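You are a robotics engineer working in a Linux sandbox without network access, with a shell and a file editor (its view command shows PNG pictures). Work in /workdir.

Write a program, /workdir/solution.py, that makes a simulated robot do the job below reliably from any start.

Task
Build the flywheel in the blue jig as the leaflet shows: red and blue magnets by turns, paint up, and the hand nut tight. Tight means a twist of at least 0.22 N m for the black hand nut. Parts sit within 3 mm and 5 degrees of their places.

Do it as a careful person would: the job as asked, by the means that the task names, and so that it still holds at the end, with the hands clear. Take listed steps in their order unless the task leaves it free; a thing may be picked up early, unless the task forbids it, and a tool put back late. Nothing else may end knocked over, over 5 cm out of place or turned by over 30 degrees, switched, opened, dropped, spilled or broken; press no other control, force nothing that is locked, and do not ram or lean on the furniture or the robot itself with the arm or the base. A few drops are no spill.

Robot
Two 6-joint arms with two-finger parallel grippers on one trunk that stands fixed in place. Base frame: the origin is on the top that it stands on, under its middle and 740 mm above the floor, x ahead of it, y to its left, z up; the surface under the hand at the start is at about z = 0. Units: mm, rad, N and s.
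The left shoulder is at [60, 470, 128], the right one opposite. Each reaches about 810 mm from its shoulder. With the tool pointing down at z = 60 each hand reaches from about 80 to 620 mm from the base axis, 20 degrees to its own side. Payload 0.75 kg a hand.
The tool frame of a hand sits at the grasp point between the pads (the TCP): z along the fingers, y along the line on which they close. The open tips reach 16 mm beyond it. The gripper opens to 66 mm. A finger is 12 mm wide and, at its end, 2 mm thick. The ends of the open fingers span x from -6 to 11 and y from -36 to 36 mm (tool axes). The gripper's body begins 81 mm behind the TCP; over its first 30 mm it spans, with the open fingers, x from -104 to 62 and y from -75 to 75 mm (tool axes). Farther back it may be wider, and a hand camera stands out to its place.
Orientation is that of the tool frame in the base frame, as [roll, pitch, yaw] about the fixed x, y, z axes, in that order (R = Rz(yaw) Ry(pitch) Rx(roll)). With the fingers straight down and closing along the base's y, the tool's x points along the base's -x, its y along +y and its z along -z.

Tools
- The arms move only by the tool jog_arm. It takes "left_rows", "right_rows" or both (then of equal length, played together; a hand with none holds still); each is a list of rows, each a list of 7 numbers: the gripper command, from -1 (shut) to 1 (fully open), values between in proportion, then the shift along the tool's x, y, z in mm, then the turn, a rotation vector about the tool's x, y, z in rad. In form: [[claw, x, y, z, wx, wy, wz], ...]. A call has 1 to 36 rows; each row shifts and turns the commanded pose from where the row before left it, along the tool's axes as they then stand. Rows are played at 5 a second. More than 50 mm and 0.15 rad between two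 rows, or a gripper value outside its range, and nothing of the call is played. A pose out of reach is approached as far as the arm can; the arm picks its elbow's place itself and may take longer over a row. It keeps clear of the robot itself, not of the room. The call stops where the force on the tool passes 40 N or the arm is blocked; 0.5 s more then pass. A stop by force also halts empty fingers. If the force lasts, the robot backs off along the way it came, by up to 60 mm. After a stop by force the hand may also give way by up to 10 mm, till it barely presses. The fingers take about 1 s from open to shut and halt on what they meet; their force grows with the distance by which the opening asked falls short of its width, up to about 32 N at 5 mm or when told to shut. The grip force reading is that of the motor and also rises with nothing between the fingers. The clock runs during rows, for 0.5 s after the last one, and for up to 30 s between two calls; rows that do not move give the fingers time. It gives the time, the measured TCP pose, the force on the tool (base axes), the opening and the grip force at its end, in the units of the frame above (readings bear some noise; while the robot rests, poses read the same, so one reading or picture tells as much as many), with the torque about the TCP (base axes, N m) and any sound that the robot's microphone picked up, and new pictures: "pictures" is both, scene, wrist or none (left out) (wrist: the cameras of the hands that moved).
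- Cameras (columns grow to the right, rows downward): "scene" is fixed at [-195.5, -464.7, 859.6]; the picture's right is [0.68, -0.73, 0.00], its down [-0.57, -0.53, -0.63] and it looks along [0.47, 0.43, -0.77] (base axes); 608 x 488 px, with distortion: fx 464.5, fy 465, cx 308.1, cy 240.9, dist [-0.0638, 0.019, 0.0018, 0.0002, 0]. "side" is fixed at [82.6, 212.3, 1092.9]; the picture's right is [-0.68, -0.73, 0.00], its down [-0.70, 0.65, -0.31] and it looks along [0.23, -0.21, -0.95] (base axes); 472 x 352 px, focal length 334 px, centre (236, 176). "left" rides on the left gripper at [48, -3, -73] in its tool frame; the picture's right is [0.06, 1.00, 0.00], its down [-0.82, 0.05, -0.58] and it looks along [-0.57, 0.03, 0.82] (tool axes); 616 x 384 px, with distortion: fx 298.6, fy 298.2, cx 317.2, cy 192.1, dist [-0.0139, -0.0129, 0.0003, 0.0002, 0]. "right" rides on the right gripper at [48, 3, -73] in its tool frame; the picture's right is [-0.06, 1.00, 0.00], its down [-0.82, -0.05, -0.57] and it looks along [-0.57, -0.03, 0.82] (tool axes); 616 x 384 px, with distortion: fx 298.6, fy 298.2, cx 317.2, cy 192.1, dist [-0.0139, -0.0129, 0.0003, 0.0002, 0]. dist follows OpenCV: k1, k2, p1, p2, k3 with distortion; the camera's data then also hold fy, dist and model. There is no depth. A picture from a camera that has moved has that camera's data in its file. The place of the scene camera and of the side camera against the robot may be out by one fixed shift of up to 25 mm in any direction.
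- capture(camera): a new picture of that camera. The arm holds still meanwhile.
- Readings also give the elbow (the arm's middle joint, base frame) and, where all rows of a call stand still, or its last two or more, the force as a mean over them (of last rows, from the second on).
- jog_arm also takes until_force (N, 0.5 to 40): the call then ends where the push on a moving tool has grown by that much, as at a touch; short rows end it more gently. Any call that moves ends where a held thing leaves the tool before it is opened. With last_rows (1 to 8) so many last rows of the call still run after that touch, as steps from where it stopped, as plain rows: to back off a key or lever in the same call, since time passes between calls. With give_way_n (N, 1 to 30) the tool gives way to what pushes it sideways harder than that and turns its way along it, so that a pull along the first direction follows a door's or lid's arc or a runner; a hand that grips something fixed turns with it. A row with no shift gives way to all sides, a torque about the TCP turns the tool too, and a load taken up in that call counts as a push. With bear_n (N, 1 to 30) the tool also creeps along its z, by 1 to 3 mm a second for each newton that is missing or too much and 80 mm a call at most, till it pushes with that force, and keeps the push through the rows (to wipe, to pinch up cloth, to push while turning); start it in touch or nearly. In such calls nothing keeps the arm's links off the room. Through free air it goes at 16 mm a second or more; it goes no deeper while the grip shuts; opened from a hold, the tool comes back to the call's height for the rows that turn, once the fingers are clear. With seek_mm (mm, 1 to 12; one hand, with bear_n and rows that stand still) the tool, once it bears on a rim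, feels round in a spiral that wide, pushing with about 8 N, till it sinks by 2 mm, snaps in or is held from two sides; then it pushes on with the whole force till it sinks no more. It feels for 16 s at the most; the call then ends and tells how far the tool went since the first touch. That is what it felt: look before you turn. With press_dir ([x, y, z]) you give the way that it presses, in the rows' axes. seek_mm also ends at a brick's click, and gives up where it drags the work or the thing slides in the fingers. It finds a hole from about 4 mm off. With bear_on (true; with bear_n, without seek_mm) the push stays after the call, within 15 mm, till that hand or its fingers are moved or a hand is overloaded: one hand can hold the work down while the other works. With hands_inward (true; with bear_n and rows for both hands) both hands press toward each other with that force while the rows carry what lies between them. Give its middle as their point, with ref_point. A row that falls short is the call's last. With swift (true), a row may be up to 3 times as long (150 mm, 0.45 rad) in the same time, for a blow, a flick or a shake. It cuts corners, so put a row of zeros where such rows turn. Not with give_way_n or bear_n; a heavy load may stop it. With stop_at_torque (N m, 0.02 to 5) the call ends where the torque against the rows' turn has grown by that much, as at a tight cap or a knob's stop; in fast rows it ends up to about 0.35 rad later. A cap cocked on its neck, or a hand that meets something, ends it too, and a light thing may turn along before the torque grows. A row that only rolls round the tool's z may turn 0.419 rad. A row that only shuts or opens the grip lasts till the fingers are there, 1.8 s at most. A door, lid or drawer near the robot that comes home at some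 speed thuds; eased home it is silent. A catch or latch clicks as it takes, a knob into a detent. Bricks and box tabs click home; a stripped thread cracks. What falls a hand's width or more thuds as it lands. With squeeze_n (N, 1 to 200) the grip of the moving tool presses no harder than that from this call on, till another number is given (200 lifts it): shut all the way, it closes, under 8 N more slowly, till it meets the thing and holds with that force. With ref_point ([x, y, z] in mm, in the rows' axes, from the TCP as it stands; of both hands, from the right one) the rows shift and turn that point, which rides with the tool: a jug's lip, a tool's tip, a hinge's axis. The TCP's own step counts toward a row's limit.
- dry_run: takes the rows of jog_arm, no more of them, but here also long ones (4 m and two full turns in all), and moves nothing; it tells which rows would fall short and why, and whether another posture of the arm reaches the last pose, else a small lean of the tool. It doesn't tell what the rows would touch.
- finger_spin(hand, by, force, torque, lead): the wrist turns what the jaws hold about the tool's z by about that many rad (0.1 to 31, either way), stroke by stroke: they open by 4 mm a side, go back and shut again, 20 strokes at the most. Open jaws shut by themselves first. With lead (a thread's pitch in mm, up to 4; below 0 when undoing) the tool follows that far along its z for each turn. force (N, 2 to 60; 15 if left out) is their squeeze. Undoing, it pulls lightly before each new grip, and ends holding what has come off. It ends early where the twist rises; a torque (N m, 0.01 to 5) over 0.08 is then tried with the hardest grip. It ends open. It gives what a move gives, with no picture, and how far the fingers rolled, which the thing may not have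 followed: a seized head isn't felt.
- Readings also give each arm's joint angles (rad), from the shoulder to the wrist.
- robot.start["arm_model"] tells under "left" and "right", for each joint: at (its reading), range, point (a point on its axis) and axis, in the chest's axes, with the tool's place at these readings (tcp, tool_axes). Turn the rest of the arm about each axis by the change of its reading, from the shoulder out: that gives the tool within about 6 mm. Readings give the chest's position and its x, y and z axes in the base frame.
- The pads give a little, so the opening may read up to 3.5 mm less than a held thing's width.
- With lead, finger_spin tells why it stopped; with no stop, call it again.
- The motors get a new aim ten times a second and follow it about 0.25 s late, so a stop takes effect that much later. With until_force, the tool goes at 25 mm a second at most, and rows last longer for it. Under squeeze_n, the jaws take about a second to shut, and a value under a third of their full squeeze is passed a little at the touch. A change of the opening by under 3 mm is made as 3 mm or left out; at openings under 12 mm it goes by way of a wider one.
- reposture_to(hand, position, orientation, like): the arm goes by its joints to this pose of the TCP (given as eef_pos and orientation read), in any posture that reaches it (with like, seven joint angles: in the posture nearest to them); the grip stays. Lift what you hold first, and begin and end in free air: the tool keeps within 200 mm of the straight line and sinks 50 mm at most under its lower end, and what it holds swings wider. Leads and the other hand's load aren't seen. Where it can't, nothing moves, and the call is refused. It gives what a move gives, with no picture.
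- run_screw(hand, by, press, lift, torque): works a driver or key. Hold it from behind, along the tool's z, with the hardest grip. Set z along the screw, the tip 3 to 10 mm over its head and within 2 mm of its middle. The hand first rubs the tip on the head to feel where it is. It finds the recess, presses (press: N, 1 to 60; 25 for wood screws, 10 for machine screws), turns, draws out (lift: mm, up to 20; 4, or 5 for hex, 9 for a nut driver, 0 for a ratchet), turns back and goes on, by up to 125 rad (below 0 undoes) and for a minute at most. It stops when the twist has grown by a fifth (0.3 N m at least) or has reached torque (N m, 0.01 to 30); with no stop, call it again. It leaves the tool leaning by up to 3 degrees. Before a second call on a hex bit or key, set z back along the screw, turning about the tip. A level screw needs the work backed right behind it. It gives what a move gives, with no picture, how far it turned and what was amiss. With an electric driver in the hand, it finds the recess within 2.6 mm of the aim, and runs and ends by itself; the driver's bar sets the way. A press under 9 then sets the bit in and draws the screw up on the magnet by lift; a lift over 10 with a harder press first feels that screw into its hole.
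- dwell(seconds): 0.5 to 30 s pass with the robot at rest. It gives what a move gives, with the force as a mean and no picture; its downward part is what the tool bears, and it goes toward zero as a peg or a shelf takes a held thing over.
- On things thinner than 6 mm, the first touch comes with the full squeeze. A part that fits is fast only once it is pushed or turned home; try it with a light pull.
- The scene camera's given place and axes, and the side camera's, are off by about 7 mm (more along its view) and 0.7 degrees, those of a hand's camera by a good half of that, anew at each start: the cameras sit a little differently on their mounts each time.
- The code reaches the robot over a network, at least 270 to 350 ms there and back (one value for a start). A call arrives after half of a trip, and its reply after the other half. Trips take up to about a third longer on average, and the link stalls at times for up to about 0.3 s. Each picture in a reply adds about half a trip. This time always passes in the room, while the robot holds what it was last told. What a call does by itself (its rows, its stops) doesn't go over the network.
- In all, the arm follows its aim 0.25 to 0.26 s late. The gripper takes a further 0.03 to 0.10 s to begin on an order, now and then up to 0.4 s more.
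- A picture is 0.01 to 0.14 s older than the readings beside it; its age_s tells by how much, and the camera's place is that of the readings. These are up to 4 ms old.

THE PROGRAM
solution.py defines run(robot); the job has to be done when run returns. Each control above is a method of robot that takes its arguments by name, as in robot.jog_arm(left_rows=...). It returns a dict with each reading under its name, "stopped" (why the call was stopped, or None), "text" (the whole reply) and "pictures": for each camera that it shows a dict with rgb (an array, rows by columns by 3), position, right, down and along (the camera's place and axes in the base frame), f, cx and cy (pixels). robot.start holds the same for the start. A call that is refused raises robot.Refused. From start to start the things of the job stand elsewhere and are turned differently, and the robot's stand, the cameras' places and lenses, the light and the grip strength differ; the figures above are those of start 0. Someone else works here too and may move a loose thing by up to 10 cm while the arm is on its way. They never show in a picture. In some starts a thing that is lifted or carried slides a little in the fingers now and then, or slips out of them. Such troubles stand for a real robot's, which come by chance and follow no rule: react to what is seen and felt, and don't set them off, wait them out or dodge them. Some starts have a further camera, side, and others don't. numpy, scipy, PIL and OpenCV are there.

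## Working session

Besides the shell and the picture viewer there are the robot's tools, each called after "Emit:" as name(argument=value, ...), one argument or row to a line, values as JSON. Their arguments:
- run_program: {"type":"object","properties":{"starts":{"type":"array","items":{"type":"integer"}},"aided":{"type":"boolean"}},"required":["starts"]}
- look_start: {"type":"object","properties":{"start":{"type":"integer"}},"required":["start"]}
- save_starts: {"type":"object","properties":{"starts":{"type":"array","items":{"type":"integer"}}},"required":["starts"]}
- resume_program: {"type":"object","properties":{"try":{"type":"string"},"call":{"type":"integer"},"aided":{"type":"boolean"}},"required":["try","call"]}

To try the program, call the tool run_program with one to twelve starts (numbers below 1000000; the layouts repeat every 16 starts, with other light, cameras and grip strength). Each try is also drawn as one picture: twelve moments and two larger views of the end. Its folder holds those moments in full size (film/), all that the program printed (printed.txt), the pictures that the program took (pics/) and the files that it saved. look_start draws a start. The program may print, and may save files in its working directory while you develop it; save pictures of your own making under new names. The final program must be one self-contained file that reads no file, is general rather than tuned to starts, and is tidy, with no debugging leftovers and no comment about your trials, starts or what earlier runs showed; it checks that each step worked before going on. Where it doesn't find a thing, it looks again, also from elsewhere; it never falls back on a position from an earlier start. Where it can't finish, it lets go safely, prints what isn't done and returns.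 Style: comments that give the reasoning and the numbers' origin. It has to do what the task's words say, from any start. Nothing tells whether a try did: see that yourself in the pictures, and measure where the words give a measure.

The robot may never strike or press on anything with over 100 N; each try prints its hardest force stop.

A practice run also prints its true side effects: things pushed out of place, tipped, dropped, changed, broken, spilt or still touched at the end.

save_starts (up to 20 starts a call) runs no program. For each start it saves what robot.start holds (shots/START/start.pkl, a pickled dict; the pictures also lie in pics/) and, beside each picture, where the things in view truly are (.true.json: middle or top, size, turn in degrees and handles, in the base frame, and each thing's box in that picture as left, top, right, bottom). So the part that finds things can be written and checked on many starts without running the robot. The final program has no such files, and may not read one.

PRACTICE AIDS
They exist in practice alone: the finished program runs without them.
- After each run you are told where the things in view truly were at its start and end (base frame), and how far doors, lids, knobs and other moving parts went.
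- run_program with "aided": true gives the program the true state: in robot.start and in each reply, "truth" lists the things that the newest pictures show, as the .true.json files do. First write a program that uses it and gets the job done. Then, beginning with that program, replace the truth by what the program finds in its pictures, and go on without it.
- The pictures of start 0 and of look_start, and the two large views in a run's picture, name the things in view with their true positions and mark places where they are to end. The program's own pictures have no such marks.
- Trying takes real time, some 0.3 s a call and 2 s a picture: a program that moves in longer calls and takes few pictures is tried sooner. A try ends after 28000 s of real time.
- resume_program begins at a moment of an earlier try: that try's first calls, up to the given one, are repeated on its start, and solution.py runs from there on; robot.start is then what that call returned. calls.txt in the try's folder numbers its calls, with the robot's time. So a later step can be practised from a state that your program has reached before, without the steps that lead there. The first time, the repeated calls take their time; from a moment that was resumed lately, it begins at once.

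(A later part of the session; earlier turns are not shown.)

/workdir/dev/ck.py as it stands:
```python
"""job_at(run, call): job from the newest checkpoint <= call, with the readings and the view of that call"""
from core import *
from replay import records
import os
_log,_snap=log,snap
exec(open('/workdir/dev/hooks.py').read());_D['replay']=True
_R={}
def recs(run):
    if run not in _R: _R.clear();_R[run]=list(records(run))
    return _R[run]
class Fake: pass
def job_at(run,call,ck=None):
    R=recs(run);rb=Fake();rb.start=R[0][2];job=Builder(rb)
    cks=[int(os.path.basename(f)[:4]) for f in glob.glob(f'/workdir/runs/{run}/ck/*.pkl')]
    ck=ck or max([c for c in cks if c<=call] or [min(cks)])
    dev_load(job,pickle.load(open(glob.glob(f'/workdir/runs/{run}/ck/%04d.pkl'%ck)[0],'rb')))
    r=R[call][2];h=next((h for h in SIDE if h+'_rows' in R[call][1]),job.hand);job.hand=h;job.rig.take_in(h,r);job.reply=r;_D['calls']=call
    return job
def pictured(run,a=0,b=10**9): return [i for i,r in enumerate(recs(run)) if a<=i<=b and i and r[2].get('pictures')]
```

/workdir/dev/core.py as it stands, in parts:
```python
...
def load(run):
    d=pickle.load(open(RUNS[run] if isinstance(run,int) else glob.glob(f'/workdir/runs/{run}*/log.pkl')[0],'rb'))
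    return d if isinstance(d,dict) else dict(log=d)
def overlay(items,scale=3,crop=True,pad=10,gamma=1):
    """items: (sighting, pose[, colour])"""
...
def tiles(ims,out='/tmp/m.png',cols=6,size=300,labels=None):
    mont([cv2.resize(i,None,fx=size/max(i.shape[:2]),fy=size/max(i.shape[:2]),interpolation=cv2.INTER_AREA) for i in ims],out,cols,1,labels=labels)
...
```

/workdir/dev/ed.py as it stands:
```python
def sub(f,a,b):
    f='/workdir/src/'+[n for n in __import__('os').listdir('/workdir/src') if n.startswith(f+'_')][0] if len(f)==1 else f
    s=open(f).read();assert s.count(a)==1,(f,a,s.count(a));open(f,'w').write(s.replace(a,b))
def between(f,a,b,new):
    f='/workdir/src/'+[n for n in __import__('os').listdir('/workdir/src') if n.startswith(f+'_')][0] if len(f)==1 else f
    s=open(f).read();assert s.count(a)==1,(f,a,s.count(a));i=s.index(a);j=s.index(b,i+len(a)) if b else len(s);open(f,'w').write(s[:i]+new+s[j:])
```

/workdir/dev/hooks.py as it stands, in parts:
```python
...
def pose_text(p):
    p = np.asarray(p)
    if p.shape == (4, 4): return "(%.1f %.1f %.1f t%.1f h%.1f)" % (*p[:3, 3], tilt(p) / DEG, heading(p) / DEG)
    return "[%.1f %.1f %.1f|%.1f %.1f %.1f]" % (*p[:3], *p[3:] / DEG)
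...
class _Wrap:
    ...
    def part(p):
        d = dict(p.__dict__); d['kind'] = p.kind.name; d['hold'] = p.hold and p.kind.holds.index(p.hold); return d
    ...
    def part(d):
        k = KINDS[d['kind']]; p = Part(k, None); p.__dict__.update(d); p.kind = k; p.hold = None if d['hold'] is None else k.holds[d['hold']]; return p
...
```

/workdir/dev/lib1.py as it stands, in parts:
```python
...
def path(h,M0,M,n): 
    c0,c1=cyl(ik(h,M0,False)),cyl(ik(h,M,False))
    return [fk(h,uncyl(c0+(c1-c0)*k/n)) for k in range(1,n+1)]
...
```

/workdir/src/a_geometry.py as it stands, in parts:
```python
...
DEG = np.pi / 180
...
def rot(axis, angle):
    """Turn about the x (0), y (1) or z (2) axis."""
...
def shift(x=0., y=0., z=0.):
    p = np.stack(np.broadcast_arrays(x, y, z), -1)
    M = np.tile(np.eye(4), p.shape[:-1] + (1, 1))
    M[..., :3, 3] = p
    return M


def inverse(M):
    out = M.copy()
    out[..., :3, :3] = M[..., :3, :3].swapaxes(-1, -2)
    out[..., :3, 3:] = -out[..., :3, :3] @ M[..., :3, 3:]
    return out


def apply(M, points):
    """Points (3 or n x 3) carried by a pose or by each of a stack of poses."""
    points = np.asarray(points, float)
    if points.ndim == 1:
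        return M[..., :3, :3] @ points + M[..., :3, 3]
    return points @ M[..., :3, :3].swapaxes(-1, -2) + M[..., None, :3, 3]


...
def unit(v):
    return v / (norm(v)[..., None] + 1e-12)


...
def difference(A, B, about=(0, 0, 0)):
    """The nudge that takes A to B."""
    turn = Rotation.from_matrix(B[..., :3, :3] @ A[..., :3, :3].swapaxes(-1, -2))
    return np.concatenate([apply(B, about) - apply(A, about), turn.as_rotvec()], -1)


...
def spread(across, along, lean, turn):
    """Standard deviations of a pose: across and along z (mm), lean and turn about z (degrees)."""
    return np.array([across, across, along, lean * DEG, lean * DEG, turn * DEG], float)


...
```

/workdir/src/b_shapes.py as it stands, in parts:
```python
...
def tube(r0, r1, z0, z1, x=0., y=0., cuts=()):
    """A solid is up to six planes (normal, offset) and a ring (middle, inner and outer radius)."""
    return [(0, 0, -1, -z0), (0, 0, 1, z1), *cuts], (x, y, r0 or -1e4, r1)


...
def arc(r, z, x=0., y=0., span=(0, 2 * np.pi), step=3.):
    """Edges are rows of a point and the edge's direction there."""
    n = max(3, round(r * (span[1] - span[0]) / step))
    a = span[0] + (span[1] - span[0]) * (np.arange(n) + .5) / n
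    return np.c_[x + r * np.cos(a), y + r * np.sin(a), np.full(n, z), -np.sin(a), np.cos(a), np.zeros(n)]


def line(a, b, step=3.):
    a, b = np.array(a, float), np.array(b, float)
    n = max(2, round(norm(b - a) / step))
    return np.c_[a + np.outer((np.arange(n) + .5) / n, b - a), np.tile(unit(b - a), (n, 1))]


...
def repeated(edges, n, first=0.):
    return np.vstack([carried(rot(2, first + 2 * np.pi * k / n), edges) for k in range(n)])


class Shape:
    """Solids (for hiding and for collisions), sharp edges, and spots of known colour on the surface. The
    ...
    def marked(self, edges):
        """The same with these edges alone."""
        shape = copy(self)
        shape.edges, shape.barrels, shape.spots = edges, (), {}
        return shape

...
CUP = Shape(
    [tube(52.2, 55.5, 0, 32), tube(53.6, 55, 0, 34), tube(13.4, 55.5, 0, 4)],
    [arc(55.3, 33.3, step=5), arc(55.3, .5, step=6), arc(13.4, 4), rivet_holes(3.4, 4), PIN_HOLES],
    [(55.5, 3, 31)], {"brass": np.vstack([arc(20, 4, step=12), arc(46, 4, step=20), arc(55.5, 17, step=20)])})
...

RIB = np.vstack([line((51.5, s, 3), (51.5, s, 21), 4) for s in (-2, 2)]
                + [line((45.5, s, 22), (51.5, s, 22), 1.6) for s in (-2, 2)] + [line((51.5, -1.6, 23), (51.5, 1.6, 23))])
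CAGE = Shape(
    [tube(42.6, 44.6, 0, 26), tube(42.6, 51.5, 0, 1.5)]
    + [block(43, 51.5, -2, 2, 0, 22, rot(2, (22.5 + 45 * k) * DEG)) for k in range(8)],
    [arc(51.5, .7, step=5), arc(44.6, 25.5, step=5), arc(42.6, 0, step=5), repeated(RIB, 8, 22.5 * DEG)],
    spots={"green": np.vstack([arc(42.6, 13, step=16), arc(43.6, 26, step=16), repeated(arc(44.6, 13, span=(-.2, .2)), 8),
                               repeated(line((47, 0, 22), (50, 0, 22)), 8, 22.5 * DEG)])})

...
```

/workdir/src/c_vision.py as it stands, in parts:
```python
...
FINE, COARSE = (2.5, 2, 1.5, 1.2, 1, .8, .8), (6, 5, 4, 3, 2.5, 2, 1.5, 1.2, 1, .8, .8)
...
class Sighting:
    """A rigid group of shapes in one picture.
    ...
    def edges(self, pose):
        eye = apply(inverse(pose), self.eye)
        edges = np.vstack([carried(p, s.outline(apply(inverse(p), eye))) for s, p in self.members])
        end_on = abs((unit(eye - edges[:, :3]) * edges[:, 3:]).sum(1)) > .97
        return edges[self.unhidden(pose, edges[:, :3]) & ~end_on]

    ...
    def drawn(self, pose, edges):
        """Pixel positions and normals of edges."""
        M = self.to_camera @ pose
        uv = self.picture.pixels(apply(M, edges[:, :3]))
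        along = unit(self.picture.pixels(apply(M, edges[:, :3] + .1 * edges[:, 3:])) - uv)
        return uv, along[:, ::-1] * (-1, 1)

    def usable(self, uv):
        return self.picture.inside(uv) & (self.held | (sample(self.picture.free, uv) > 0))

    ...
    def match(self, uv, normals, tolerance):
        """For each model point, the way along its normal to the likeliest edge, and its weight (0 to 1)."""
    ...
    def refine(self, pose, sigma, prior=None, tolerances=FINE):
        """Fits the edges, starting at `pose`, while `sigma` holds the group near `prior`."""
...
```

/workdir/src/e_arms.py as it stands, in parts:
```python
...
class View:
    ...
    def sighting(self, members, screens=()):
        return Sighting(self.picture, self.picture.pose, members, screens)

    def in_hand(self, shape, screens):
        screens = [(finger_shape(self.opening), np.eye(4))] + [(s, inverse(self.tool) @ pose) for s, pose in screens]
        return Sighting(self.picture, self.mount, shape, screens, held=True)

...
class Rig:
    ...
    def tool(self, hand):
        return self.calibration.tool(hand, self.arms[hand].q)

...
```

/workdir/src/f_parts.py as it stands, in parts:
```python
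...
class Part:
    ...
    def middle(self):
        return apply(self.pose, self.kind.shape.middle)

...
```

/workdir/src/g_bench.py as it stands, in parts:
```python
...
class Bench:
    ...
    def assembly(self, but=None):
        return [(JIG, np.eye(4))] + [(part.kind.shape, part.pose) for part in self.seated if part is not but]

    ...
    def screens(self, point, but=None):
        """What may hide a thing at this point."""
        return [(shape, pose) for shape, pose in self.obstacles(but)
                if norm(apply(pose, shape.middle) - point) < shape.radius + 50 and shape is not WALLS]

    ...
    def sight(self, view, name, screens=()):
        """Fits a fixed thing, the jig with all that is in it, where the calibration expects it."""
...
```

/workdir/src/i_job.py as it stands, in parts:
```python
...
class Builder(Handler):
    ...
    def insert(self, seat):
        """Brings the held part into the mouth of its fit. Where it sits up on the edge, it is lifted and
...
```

View /tmp/m1.png

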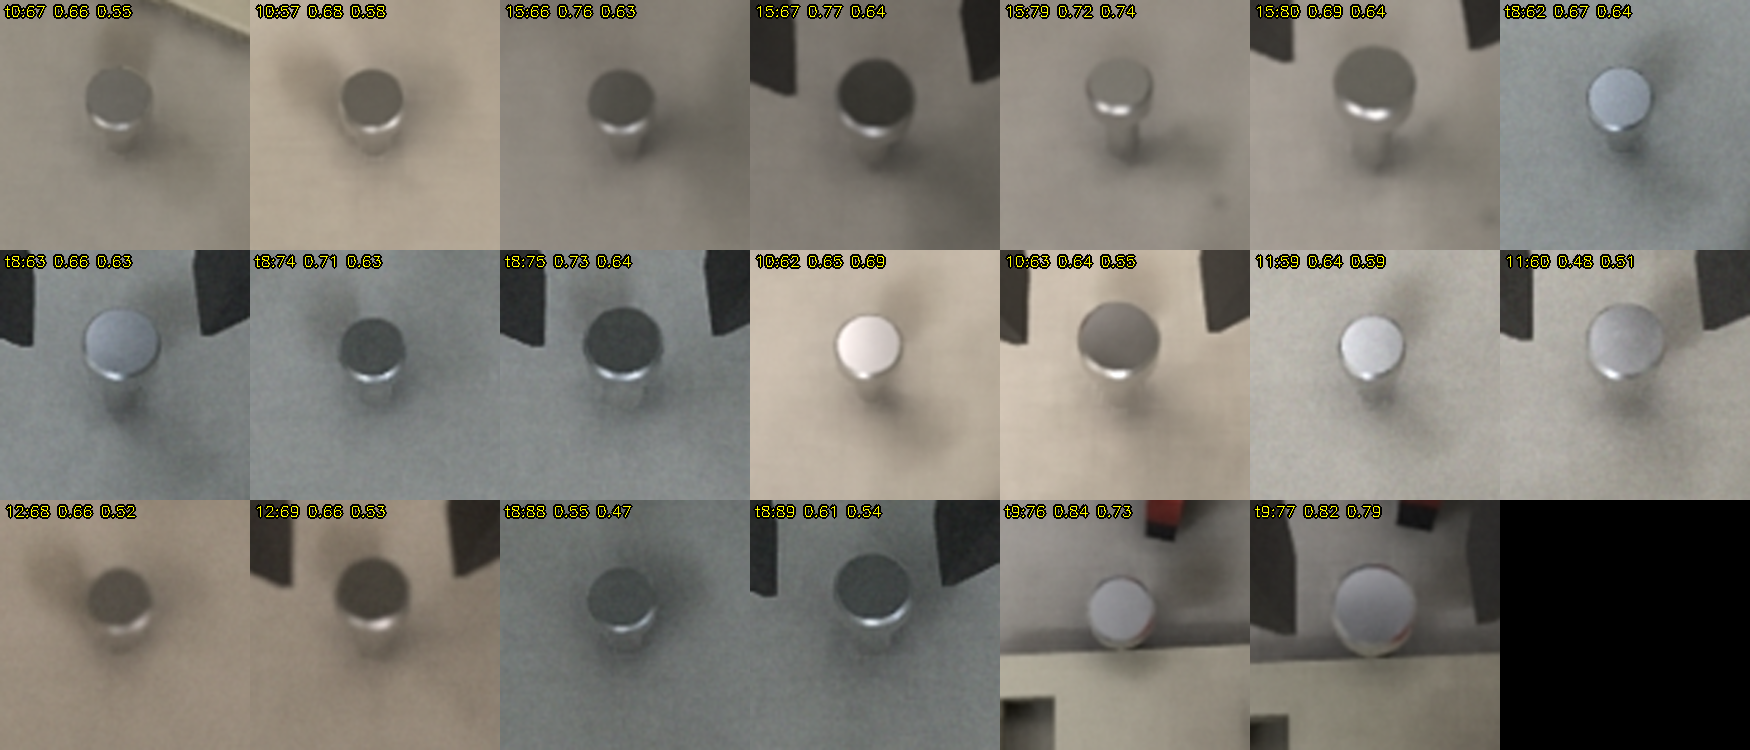

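View /tmp/m.png

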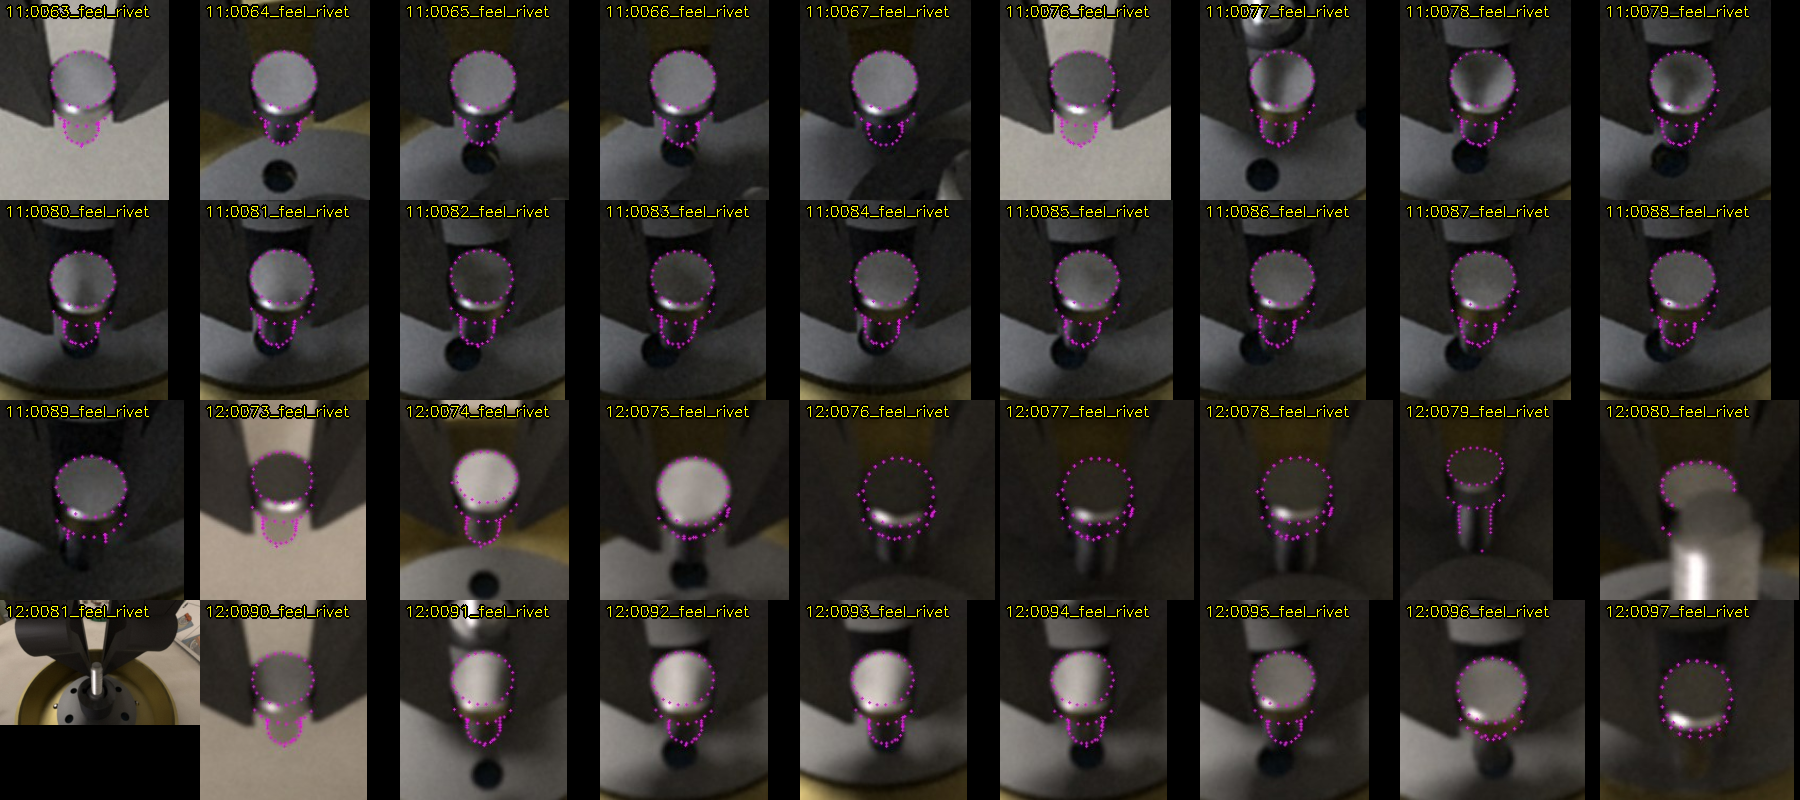

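```bash
cd /workdir; for r in 11 12; do awk '$1>=62 && $1<=112' runs/014_start$r/out.txt | grep -E "truth steel|entered|down|TROUBLE| grip " | awk '/truth/{if ($0 !~ /tilt (0|None)/ || $0 !~ /, 11.0\]/) print; next}{print}' | cut -c1-110 | head -70; echo; done
```

```text
62 256 ~       truth steel rivet [195.0, -211.0, 11.0] yaw -158.0 tilt 1
62 256    grip 9.4 of 11.0 off [-0.5 -0.6 -1.0|-0.1 -0.0 0.3] moved [-0.0 0.3 0.3|-0.1 -0.1 -0.0]
63 258 ~       truth steel rivet [194.0, -214.0, 37.0] yaw -158.0 tilt 1
64 264 ~       truth steel rivet [321.0, -62.0, 67.0] yaw -158.0 tilt 1
65 266 ~       truth steel rivet [321.0, -61.0, 54.0] yaw -158.0 tilt 0
66 268 ~       truth steel rivet [321.0, -62.0, 53.0] yaw -157.0 tilt 0
67 270 ~       truth steel rivet [320.0, -62.0, 45.0] yaw -157.0 tilt 0
67 270    entered [0.1 -0.1 13.6|-0.4 -1.4 -0.1] of 12
68 272 ~       truth steel rivet [320.0, -63.0, 35.0] yaw -156.0 tilt 2
68 272    down [-0.3 -0.4 3.8|-0.1 -0.0 0.0] of 4.0
69 274 ~       truth steel rivet [322.0, -63.0, 43.0] yaw -149.0 tilt 5
75 291 ~       truth steel rivet [170.0, -54.0, 11.0] yaw 98.0 tilt 1
75 291    grip 9.4 of 11.0 off [0.1 -0.1 -0.3|0.2 -0.0 0.1] moved [0.1 -0.0 0.4|0.0 0.1 -0.0]
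76 293 ~       truth steel rivet [170.0, -55.0, 38.0] yaw 99.0 tilt 1
77 298 ~       truth steel rivet [321.0, -116.0, 67.0] yaw 129.0 tilt 0
78 300 ~       truth steel rivet [320.0, -115.0, 53.0] yaw 129.0 tilt 1
79 302 ~       truth steel rivet [320.0, -114.0, 50.0] yaw 131.0 tilt 1
79 302    entered [0.0 3.3 17.5|1.4 -0.2 0.1] of 12
80 304 ~       truth steel rivet [318.0, -117.0, 51.0] yaw 131.0 tilt 2
81 306 ~       truth steel rivet [320.0, -118.0, 52.0] yaw 130.0 tilt 3
82 309 ~       truth steel rivet [321.0, -116.0, 53.0] yaw 130.0 tilt 0
83 310 ~       truth steel rivet [322.0, -63.0, 43.0] yaw -150.0 tilt 6
83 310 ~       truth steel rivet [322.0, -116.0, 50.0] yaw 131.0 tilt 2
83 310    entered [1.4 1.9 17.5|1.3 -0.6 0.1] of 12
84 312 ~       truth steel rivet [319.0, -119.0, 53.0] yaw 131.0 tilt 4
85 314 ~       truth steel rivet [321.0, -117.0, 53.0] yaw 131.0 tilt 3
86 316 ~       truth steel rivet [322.0, -117.0, 50.0] yaw 132.0 tilt 6
86 316    entered [1.7 1.0 17.5|-0.4 0.1 0.1] of 12
87 318 ~       truth steel rivet [322.0, -63.0, 43.0] yaw -150.0 tilt 7
87 318 ~       truth steel rivet [321.0, -117.0, 53.0] yaw 132.0 tilt 6
88 320 ~       truth steel rivet [321.0, -118.0, 54.0] yaw 132.0 tilt 8
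89 322 ~       truth steel rivet [323.0, -63.0, 43.0] yaw -150.0 tilt 11
89 322 ~       truth steel rivet [320.0, -116.0, 45.0] yaw 132.0 tilt 7
89 322    entered [-0.4 1.4 13.0|0.9 -0.9 0.1] of 12
90 324 ~       truth steel rivet [323.0, -63.0, 42.0] yaw -153.0 tilt 17
90 324 ~       truth steel rivet [319.0, -117.0, 39.0] yaw 132.0 tilt 8
90 324    down [0.2 1.1 6.9|-0.0 0.2 0.2] of 5.5
91 326 ~       truth steel rivet [40.0, -95.0, 4.0] yaw -119.0 tilt 80
91 326 ~       truth steel rivet [320.0, -117.0, 33.0] yaw 143.0 tilt 0
92 328 ~       truth steel rivet [72.0, -89.0, 4.0] yaw -35.0 tilt 80
98 346    grip 1.6 of 2.0 off [-0.0 -0.4 0.3|0.1 0.1 0.1] moved [0.3 -0.4 0.3|0.1 0.0 0.1]
104 364    entered [-0.0 -2.5 33.3|-0.6 -0.3 -0.1] of 25
106 368 ~       truth steel rivet [320.0, -118.0, 33.0] yaw 143.0 tilt 0
106 368    entered [0.7 -0.4 26.4|-1.1 0.3 -0.0] of 25
107 370    down [0.9 1.7 10.6|-0.2 -0.0 0.1] of 2.5

63 245    entered [0.1 0.2 16.3|-0.3 0.0 -0.1] of 18
64 247    down [0.1 0.3 0.3|-0.2 0.2 0.1] of 0.0
72 268 ~       truth steel rivet [344.0, -547.0, 11.0] yaw 179.0 tilt 1
72 268    grip 9.5 of 11.0 off [-0.3 -0.1 0.6|0.1 -0.2 0.0] moved [0.4 -0.1 -0.0|0.1 0.1 -0.3]
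73 270 ~       truth steel rivet [343.0, -547.0, 37.0] yaw 179.0 tilt 1
74 277 ~       truth steel rivet [318.0, -61.0, 69.0] yaw -105.0 tilt 1
75 279 ~       truth steel rivet [319.0, -62.0, 55.0] yaw -106.0 tilt 1
76 282 ~       truth steel rivet [320.0, -65.0, 52.0] yaw -107.0 tilt 15
77 284 ~       truth steel rivet [320.0, -64.0, 49.0] yaw -107.0 tilt 24
77 284    entered [0.7 2.4 16.9|-0.3 -0.8 0.3] of 12
78 286 ~       truth steel rivet [320.0, -67.0, 53.0] yaw -108.0 tilt 24
79 288 ~       truth steel rivet [320.0, -64.0, 49.0] yaw -109.0 tilt 31
79 288    entered [1.2 -6.9 17.0|-29.6 -2.2 -1.0] of 12
80 293 ~       truth steel rivet [320.0, -63.0, 53.0] yaw -105.0 tilt 1
81 295    entered [1.6 0.3 13.2|0.2 -0.2 0.1] of 12
82 296    down [-1.5 -0.7 11.0|-0.2 0.4 0.1] of 11.5
89 315 ~       truth steel rivet [468.0, -263.0, 11.0] yaw 29.0 tilt 1
89 315    grip 9.3 of 11.0 off [-1.2 0.1 -0.3|-0.1 -0.1 -0.1] moved [0.1 0.2 0.5|-0.0 -0.0 -0.0]
90 317 ~       truth steel rivet [466.0, -264.0, 37.0] yaw 29.0 tilt 1
90 317 ~       truth steel rivet [320.0, -63.0, 33.0] yaw -111.0 tilt 0
91 321 ~       truth steel rivet [319.0, -116.0, 65.0] yaw 45.0 tilt 1
92 324 ~       truth steel rivet [321.0, -115.0, 52.0] yaw 45.0 tilt 0
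93 325 ~       truth steel rivet [320.0, -118.0, 51.0] yaw 45.0 tilt 1
94 327 ~       truth steel rivet [320.0, -116.0, 53.0] yaw 45.0 tilt 2
95 329 ~       truth steel rivet [321.0, -114.0, 50.0] yaw 45.0 tilt 5
95 329    entered [2.2 3.4 18.6|1.7 0.5 0.2] of 12
96 331 ~       truth steel rivet [319.0, -118.0, 52.0] yaw 45.0 tilt 6
97 334 ~       truth steel rivet [319.0, -120.0, 51.0] yaw 43.0 tilt 18
98 337 ~       truth steel rivet [319.0, -121.0, 54.0] yaw 41.0 tilt 30
99 339 ~       truth steel rivet [320.0, -120.0, 50.0] yaw 41.0 tilt 29
99 339    entered [0.1 2.1 16.8|0.1 -0.5 0.0] of 12
100 341 ~       truth steel rivet [320.0, -122.0, 54.0] yaw 41.0 tilt 29
101 343 ~       truth steel rivet [321.0, -120.0, 50.0] yaw 41.0 tilt 29
101 343    entered [2.0 1.7 15.9|0.5 -0.3 -0.1] of 12
102 344 ~       truth steel rivet [320.0, -121.0, 55.0] yaw 41.0 tilt 29
103 346 ~       truth steel rivet [319.0, -120.0, 50.0] yaw 41.0 tilt 29
103 346    entered [-0.2 1.4 15.4|0.8 -0.2 -0.2] of 12
104 348 ~       truth steel rivet [319.0, -122.0, 55.0] yaw 41.0 tilt 30
104 348 ~       truth steel rivet [319.0, -63.0, 33.0] yaw -111.0 tilt 0
105 350 ~       truth steel rivet [317.0, -113.0, 57.0] yaw 42.0 tilt 29
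105 350 ~       truth steel rivet [321.0, -63.0, 33.0] yaw -114.0 tilt 0
105 350    entered [-1.9 9.2 22.5|2.5 -0.0 0.4] of 12
106 352 ~       truth steel rivet [320.0, -121.0, 56.0] yaw 40.0 tilt 31
107 354 ~       truth steel rivet [320.0, -122.0, 49.0] yaw 41.0 tilt 31
107 354    entered [1.0 -0.1 13.6|0.4 -0.4 -0.2] of 12
108 356 ~       truth steel rivet [319.0, -124.0, 47.0] yaw 41.0 tilt 31
108 356    down [0.1 -0.5 12.2|-0.2 0.0 0.1] of 11.5
109 357 ~       truth steel rivet [319.0, -134.0, 38.0] yaw 21.0 tilt 80
```

```bash
cd /workdir/dev; export OMP_NUM_THREADS=1; cat > edgestat.py <<'E'
"""views of a kind from the logs, to judge edge groups"""
from ck import *
import re
def cases(kind,runs):
    out=[]
    for run in runs:
        for l in open(f'/workdir/runs/{run}/out.txt'):
            m=re.match(r'(\d+) \d+ +fit %s (\S+) (\S+) \S+ \((\S+) (\S+) (\S+) t(\S+) h(\S+)\)'%kind,l)
            if m and float(m[3])>.45:
                out.append((run,int(m[1]),'table',shift(*map(float,m.group(4,5,6)))@rot(2,float(m[8])*DEG)))
        for f in sorted(glob.glob(f'/workdir/runs/{run}/snaps/*_check_{kind.replace(" ","_")}.jpg')):
            out.append((run,int(os.path.basename(f)[:4]),'seat',None))
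        for f in sorted(glob.glob(f'/workdir/runs/{run}/snaps/*_feel_{kind.replace(" ","_")}.jpg'))[:3]:
            out.append((run,int(os.path.basename(f)[:4]),'hand',None))
    return out
def setup(case,kind):
    """a function shape -> (sighting, pose)"""
    run,c,how,pose=case
    cks=sorted(int(os.path.basename(f)[:4]) for f in glob.glob(f'/workdir/runs/{run}/ck/*.pkl'))
    if how=='table':
        j=job_at(run,c);v=j.rig.view;return lambda sh:(v.sighting(sh),pose)
    if how=='hand':
        k=[k for k in cks if abs(k-c)<4 and pickle.load(open(f'/workdir/runs/{run}/ck/{k:04d}.pkl','rb'))['held']]
        j=job_at(run,c,k[0]);v=j.rig.view;return lambda sh:(v.in_hand(sh,j.bench.screens(apply(v.tool,j.held.middle()))),j.held.pose)
    j=job_at(run,c,c);v=j.rig.view;b=j.bench;part=b.seated.pop()
    jig=b.sight(v,'jig',[(part.kind.shape,b.jig()@part.pose)])[1]
    return lambda sh:(Sighting(v.picture,inverse(jig.pose)@v.picture.pose,sh,b.assembly()),part.seat)
def groups(s,pose,shape,gs):
    out=[]
    for g in gs:
        t=copy(s);t.members=[(shape.marked(g),np.eye(4))];e=t.edges(pose)
        if len(e): e=e[t.usable(t.drawn(pose,e)[0])]
        if len(e)<3: out.append((0,0));continue
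        o,w=t.match(*t.drawn(pose,e),1.);out.append((len(e),w.sum()))
    return np.array(out)
E
cat > /tmp/v.py <<'E'
import sys;sys.path.insert(0,'/workdir/dev')
from edgestat import *
C=[c for c in cases('cage',['014_start8','014_start10','014_start11','014_start12','014_start9']) if not (c[2]=='seat' and c[0][-2:] in('11','12'))]
F=[setup(c,'cage') for c in C]
def cage(p):
    ro,ri,top,rf,hw,eave,fl=p
    k=(26-eave)/hw
    G=dict(flange=arc(rf,fl,step=5),out=arc(ro,top,step=4),inn=arc(ri,top,step=4),bot=arc(42.6,0,step=5),
      ridge=repeated(line((45.5,0,26),(rf,0,26),2),8,22.5*DEG),
      eaves=repeated(np.vstack([line((45.5,s,eave),(rf,s,eave),2) for s in(-hw,hw)]),8,22.5*DEG),
      ends=repeated(np.vstack([line((rf,s,3),(rf,s,eave),4) for s in(-hw,hw)]),8,22.5*DEG),
      gable=repeated(np.vstack([line((rf,s,eave),(rf,0,26),2) for s in(-hw,hw)]),8,22.5*DEG))
    ribs=[tube(43,rf,0,26,cuts=[(*(rot(2,(22.5+45*i)*DEG)[:3,:3]@n),d) for n,d in(((0,1,0),hw),((0,-1,0),hw),((0,k,1),26),((0,-k,1),26))]) for i in range(4)]
    return Shape([tube(42.6,44.6,0,25),tube(ri+.1,ro-.1,0,top),tube(42.6,rf,0,fl)]+ribs,list(G.values()),spots=CAGE.spots),G
def score(p,show=False):
    sh,G=cage(p);tot=np.zeros((3,len(G),2));R=[]
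    for c,f,P in zip(C,F,P0):
        s,pose=f(sh);fit=s.refine(P if P is not None else pose,spread(1,1,1,1),tolerances=COARSE[3:] if P is None else FINE[2:]);R.append(fit)
        tot[['table','hand','seat'].index(c[2])]+=groups(s,fit.pose,sh,G.values())
    if show:
        for n,t in zip(G,tot.transpose(1,0,2)): print(n,t[:,0].astype(int),(t[:,1]/np.maximum(t[:,0],1)))
        print([(c[2],round(r.support,2),pose_text(difference(f(sh)[1],r.pose))) for c,f,r in zip(C,F,R) if c[2]=='seat'])
    return np.mean([r.support for r in R]),R
P0=[None]*len(C)
print('old',np.mean([f(CAGE)[0].refine(f(CAGE)[1],spread(1,1,1,1),tolerances=COARSE[3:]).support for f in F]),len(C))
p=np.array([44.5,42.7,25.7,51.5,2,22,1.2]);b,R=score(p,True);P0=[r.pose for r in R];b=score(p)[0];print(b)
for it in range(2):
  for i,d in enumerate([.25,.25,.3,.25,.25,.7,.5]):
    for sg in(1,-1):
        while True:
            q=p.copy();q[i]+=sg*d;v=score(q)[0]
            if v>b+.001:p,b=q,v
            else:break
  print(p,b)
b,R=score(p,True);sh=cage(p)[0]
tiles([overlay([(F[i](sh)[0],R[i].pose,(255,0,255))],gamma=.7) for i in range(0,len(C),3)][:9],cols=3,size=560)
E
time python3 /tmp/v.py
```

```text
old 0.5500727351715345 27
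flange [251 135  20] [0.88 0.81 0.59]
out [610 375 140] [0.6  0.43 0.88]
inn [587 366 134] [0.51 0.52 0.85]
bot [332 152  63] [0.7  0.79 0.42]
ridge [199 104  48] [0.56 0.6  0.86]
eaves [313 123  65] [0.43 0.25 0.33]
ends [293 111  34] [0.76 0.65 0.4 ]
gable [205   8  45] [0.74 0.44 0.45]
[('seat', np.float64(0.68), '[-0.3 0.5 1.0|0.3 0.5 0.9]'), ('seat', np.float64(0.59), '[-0.4 0.4 0.6|0.3 0.8 0.8]')]
0.5387164353083645
[44.   42.95 26.   51.25  2.5  21.3   1.2 ] 0.6318632015749753
[44.   42.95 26.   51.25  2.5  21.3   1.2 ] 0.6318632015749753
flange [248 138  23] [0.9  0.79 0.56]
out [604 371 138] [0.67 0.56 0.83]
inn [588 365 134] [0.68 0.76 0.75]
bot [332 153  63] [0.69 0.81 0.39]
ridge [199 105  48] [0.54 0.73 0.8 ]
eaves [308 131  64] [0.53 0.36 0.35]
ends [283 111  34] [0.85 0.72 0.43]
gable [312  57  65] [0.76 0.56 0.45]
[('seat', np.float64(0.57), '[-0.4 0.8 1.3|0.3 0.5 1.1]'), ('seat', np.float64(0.57), '[-0.4 0.5 1.1|0.2 0.1 0.9]')]
real	0m20.175s
user	0m18.805s
sys	0m0.769s
```

View /tmp/m.png

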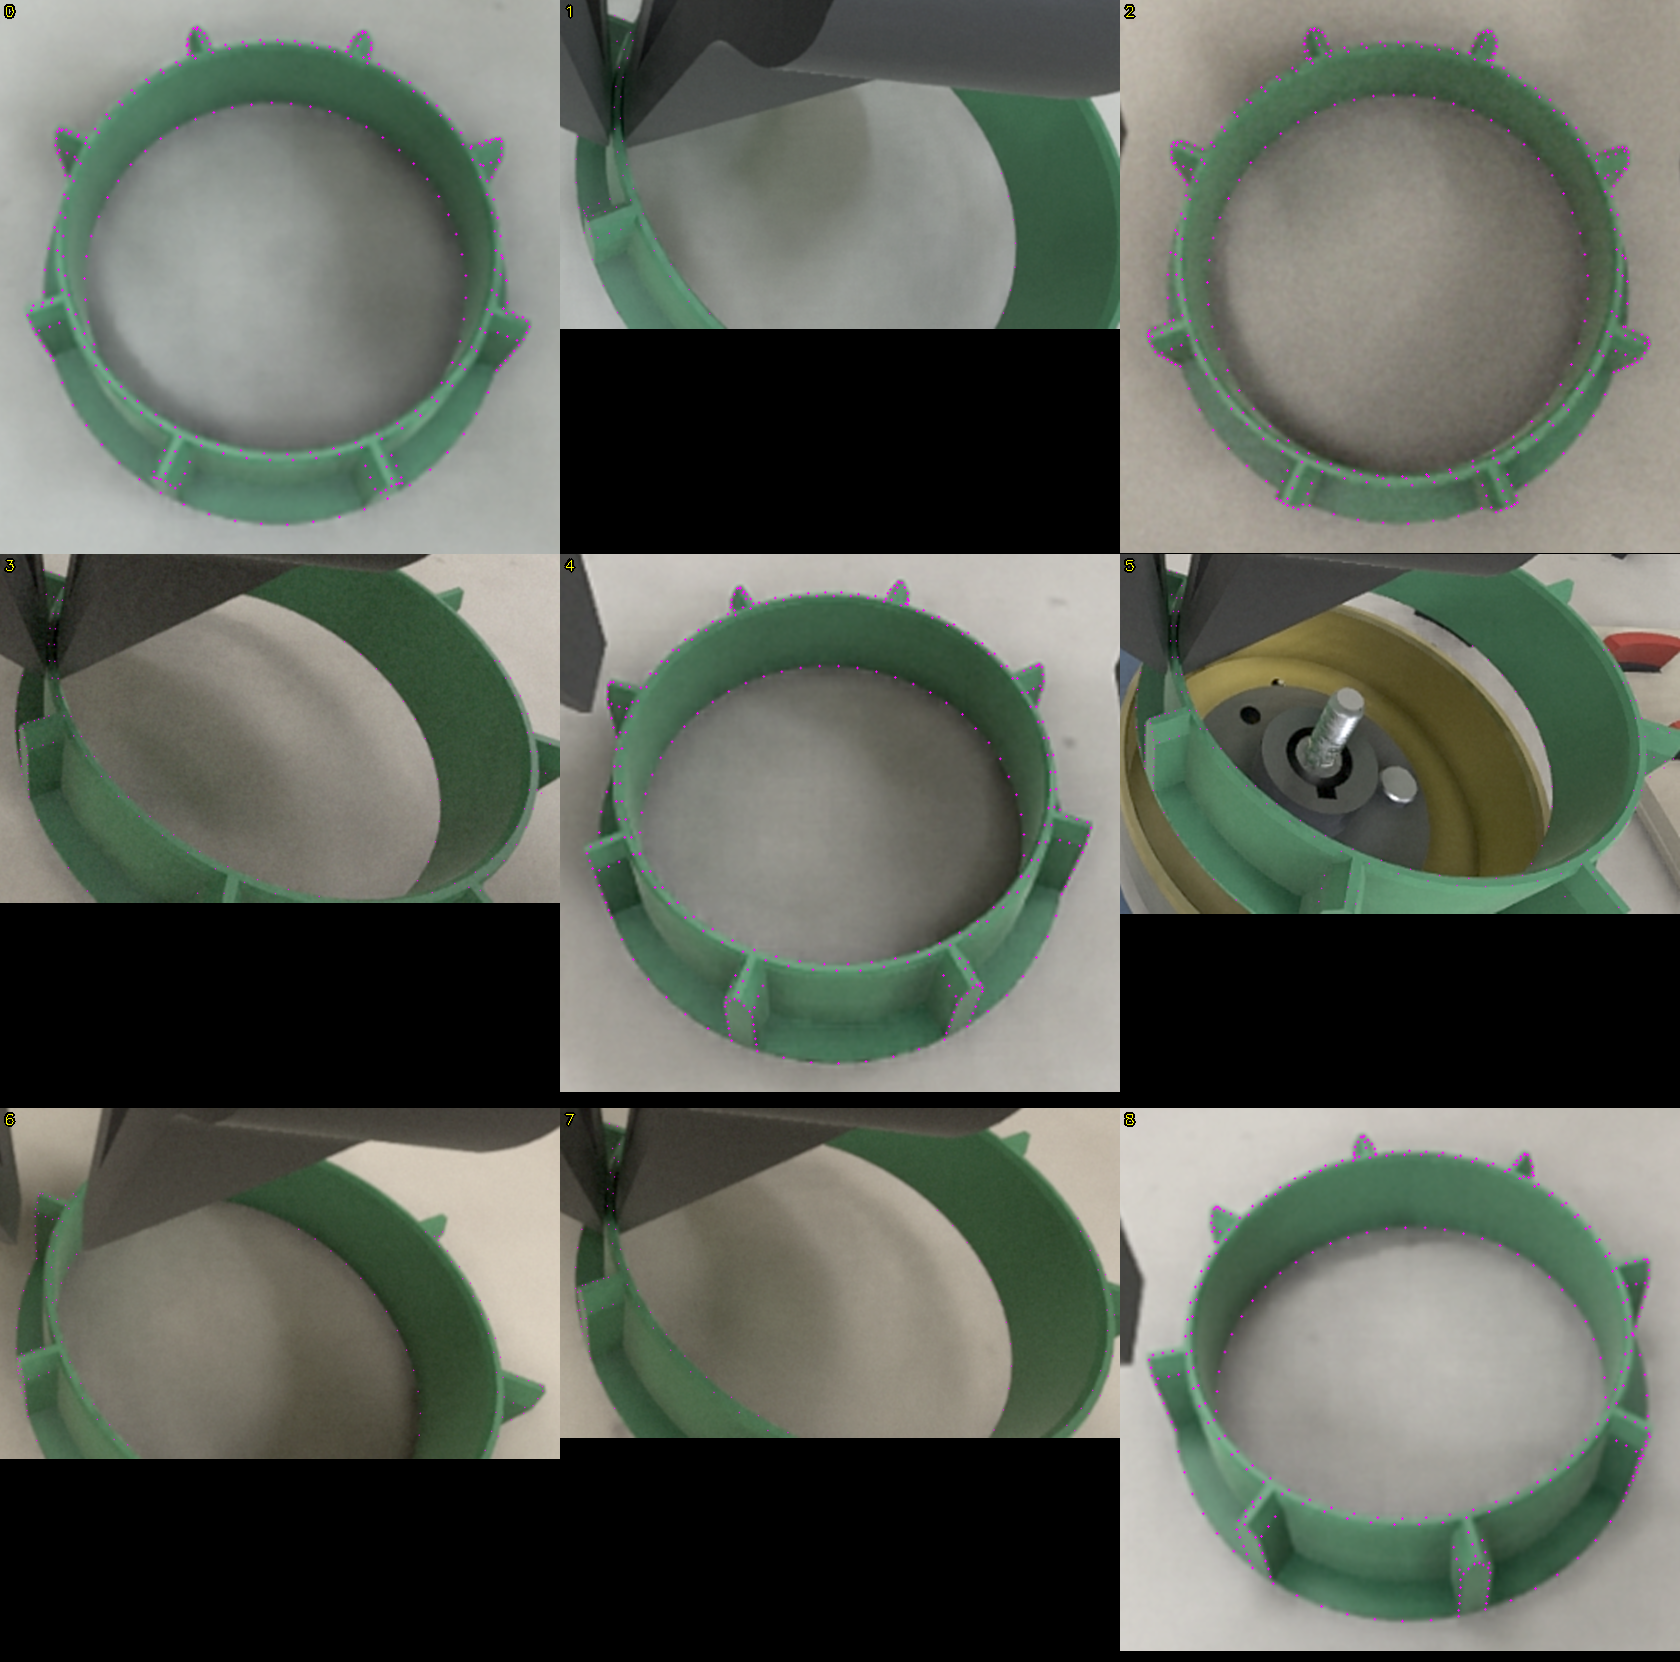

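```bash
cd /workdir/dev; export OMP_NUM_THREADS=1; python3 - <<'E'
from ed import *
between('b','RIB = np.vstack','    spots={"green"','''# The cage's ribs have a roof each, whose ridge is level with the rim. One solid makes two opposite ribs.
RIB = np.vstack([line((45.5, 0, 26), (51.4, 0, 26), 2)] + [line((51.4, s, 21.5), (51.4, y, z), step)
                                                          for s in (-2.4, 2.4) for y, z, step in ((s, 3, 4), (0, 26, 2))])
RIB_FACES = np.array([(0, s, rise, top) for s in (-1, 1) for rise, top in ((0, 2.4), (.53, 13.8))])
CAGE = Shape(
    [tube(42.6, 44.6, 0, 25), tube(43, 44, 0, 26), tube(42.6, 51.4, 0, 1.2)]
    + [tube(43, 51.4, 0, 26, cuts=RIB_FACES @ rot(2, (22.5 + 45 * k) * DEG)) for k in range(4)],
    [arc(51.4, 1.2, step=5), arc(44.1, 26, step=4), arc(42.9, 26, step=4), arc(42.6, 0, step=5), repeated(RIB, 8, 22.5 * DEG)],
''')
sub('b','repeated(line((47, 0, 22), (50, 0, 22)), 8, 22.5 * DEG)','repeated(line((47, 0, 26), (50, 0, 26)), 8, 22.5 * DEG)')
E
cat > /tmp/v.py <<'E'
import sys;sys.path.insert(0,'/workdir/dev')
from edgestat import *
RUNS_=['014_start8','014_start10','014_start11','014_start12','014_start9']
C=cases('cage',RUNS_[:2]);print([round(f(CAGE)[0].refine(f(CAGE)[1],spread(1,1,1,1),tolerances=COARSE[3:]).support,2) for f in map(lambda c:setup(c,'cage'),C)])
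def table(kind,shape,fam,C):
    F=[setup(c,kind) for c in C];tot={}
    for c,f in zip(C,F):
        s,pose=f(shape);pose=s.refine(pose,spread(1,1,1,1),tolerances=COARSE[3:]).pose
        tot[c[2]]=tot.get(c[2],0)+groups(s,pose,shape,fam.values())
    for i,n in enumerate(fam): print(n,' '.join('%s %d %.2f'%(k,t[i,0],t[i,1]/max(t[i,0],1)) for k,t in tot.items()))
fam={(r,z):arc(r,z,step=5) for r,z in [(55.3,33.3),(55.5,32.5),(55,34),(54.5,34),(54,34),(53.6,34),(53.2,33.5),(52.2,32),(52.2,31),(55.3,.5),(52.2,4),(50,4),(13.4,4)]}
table('cup',CUP,fam,cases('cup',RUNS_))
E
time python3 /tmp/v.py
```

```text
[np.float64(0.7), np.float64(0.63), np.float64(0.65), np.float64(0.79), np.float64(0.69), np.float64(0.75), np.float64(0.66), np.float64(0.65), np.float64(0.62), np.float64(0.68), np.float64(0.59), np.float64(0.53)]
(55.3, 33.3) table 601 0.71 seat 211 0.75 hand 203 0.65
(55.5, 32.5) table 479 0.62 seat 181 0.68 hand 199 0.39
(55, 34) table 744 0.64 seat 326 0.59 hand 201 0.38
(54.5, 34) table 739 0.47 seat 322 0.45 hand 183 0.29
(54, 34) table 738 0.34 seat 322 0.40 hand 182 0.16
(53.6, 34) table 728 0.46 seat 320 0.52 hand 179 0.30
(53.2, 33.5) table 733 0.64 seat 320 0.63 hand 176 0.41
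(52.2, 32) table 730 0.37 seat 317 0.36 hand 170 0.27
(52.2, 31) table 621 0.27 seat 236 0.26 hand 45 0.59
(55.3, 0.5) table 0 0.00 seat 0 0.00 hand 0 0.00
(52.2, 4) table 573 0.36 seat 206 0.27 hand 96 0.18
(50, 4) table 612 0.15 seat 212 0.17 hand 112 0.13
(13.4, 4) table 306 0.91 seat 64 0.93 hand 162 0.78
real	0m3.463s
user	0m2.647s
sys	0m0.748s
```

```bash
cd /workdir/dev; export OMP_NUM_THREADS=1; cat > /tmp/v2.py <<'E'
import sys;sys.path.insert(0,'/workdir/dev')
from edgestat import *
# stud in jig views
S=[]
for run in ['014_start8','014_start10','015_start0','015_start8','016_start13','016_start0','014_start9']:
    fs=sorted(glob.glob(f'/workdir/runs/{run}/snaps/*_jig.jpg')+glob.glob(f'/workdir/runs/{run}/snaps/*_check*.jpg'))
    for f in fs[::max(1,len(fs)//7)]:
        c=int(os.path.basename(f)[:4]);j=job_at(run,c);v=j.rig.view;b=j.bench
        if any(p.kind.name=='nut' for p in b.seated):continue
        scr=[(j.held.kind.shape,v.tool@j.held.pose)] if j.held else []
        s,fit=b.sight(v,'jig',scr);S.append((run,c,j.held and j.held.kind.name,s,fit));
def stud(r,rt,top): return Shape([tube(0,r,0,top-.8),tube(0,rt,0,top)],[arc(rt,top,step=1)],[(r,60,top-1.5)])
def score(p,show=False):
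    sh=stud(*p);R=[];ims=[]
    for run,c,h,s,fit in S:
        t=Sighting(s.picture,inverse(s.to_camera),sh,[(a,fit.pose@q) for a,q in s.members[1:]]+list(s.screens))
        f=t.refine(fit.pose,spread(.8,.05,.01,.01),tolerances=FINE)
        if f.seen>.5:
            R.append(f.support)
            if show:
                d=difference(fit.pose,f.pose,(0,0,85))[:3];ray=unit((apply(fit.pose,(0,0,85))-s.eye)[:2])
                print(run[1:],c,h,'%.2f %.2f'%(fit.support,f.support),'along %.1f across %.1f'%(d[:2]@ray,d[1]*ray[0]-d[0]*ray[1]));ims.append(overlay([(t,f.pose,(255,0,255))],scale=5))
    if show: tiles(ims[::2][:24],cols=8,size=220)
    return np.mean(R)
p=np.array([4,3.3,85.]);b=score(p)
for it in range(2):
  for i,d in enumerate([.1,.1,.4]):
    for sg in(1,-1):
        while True:
            q=p.copy();q[i]+=sg*d;v=score(q)
            if v>b+.001:p,b=q,v
            else:break
print(p,b);score(p,True)
E
time python3 /tmp/v2.py
```

```text
[ 4.1  3.  85.4] 0.732001467831616
14_start8 106 rivet 0.68 0.90 along 0.2 across 0.0
14_start8 146 red magnet 0.72 0.75 along 0.1 across -0.1
14_start10 40 cup 0.92 0.81 along 0.1 across -0.4
14_start10 47 None 0.85 0.87 along 0.3 across 0.1
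14_start10 61 None 0.85 0.65 along -0.6 across 0.4
14_start10 73 None 0.79 0.64 along 0.2 across 0.2
14_start10 85 None 0.81 0.72 along 0.7 across 0.1
14_start10 95 cage 0.56 0.60 along 0.7 across -0.1
14_start10 108 red magnet 0.71 0.83 along 0.5 across 0.3
14_start10 120 red magnet 0.58 0.86 along 1.0 across -0.1
14_start10 132 blue magnet 0.62 0.77 along 0.9 across 0.5
15_start0 32 None 0.95 0.76 along 0.3 across -0.2
15_start8 32 None 0.91 0.75 along 0.0 across -0.3
16_start13 40 None 0.94 0.80 along 0.4 across -0.2
16_start0 33 None 0.95 0.76 along 0.3 across -0.3
14_start9 57 cup 0.92 0.29 along 0.0 across -0.2
14_start9 63 None 0.83 0.47 along 0.3 across -0.0
14_start9 69 hub 0.92 0.91 along -0.1 across -0.1
14_start9 70 hub 0.89 0.97 along -0.0 across -0.3
14_start9 75 None 0.90 0.76 along -0.0 across -0.0
14_start9 82 rivet 0.83 0.42 along -0.4 across -0.1
14_start9 83 rivet 0.78 0.55 along -0.1 across -0.1
14_start9 88 None 0.70 0.68 along -0.2 across 0.9
14_start9 95 rivet 0.71 0.86 along 1.7 across -0.8
14_start9 96 rivet 0.70 0.90 along 1.9 across -0.4
14_start9 101 None 0.74 0.73 along 0.9 across -0.8
real	0m11.624s
user	0m10.119s
sys	0m1.280s
```

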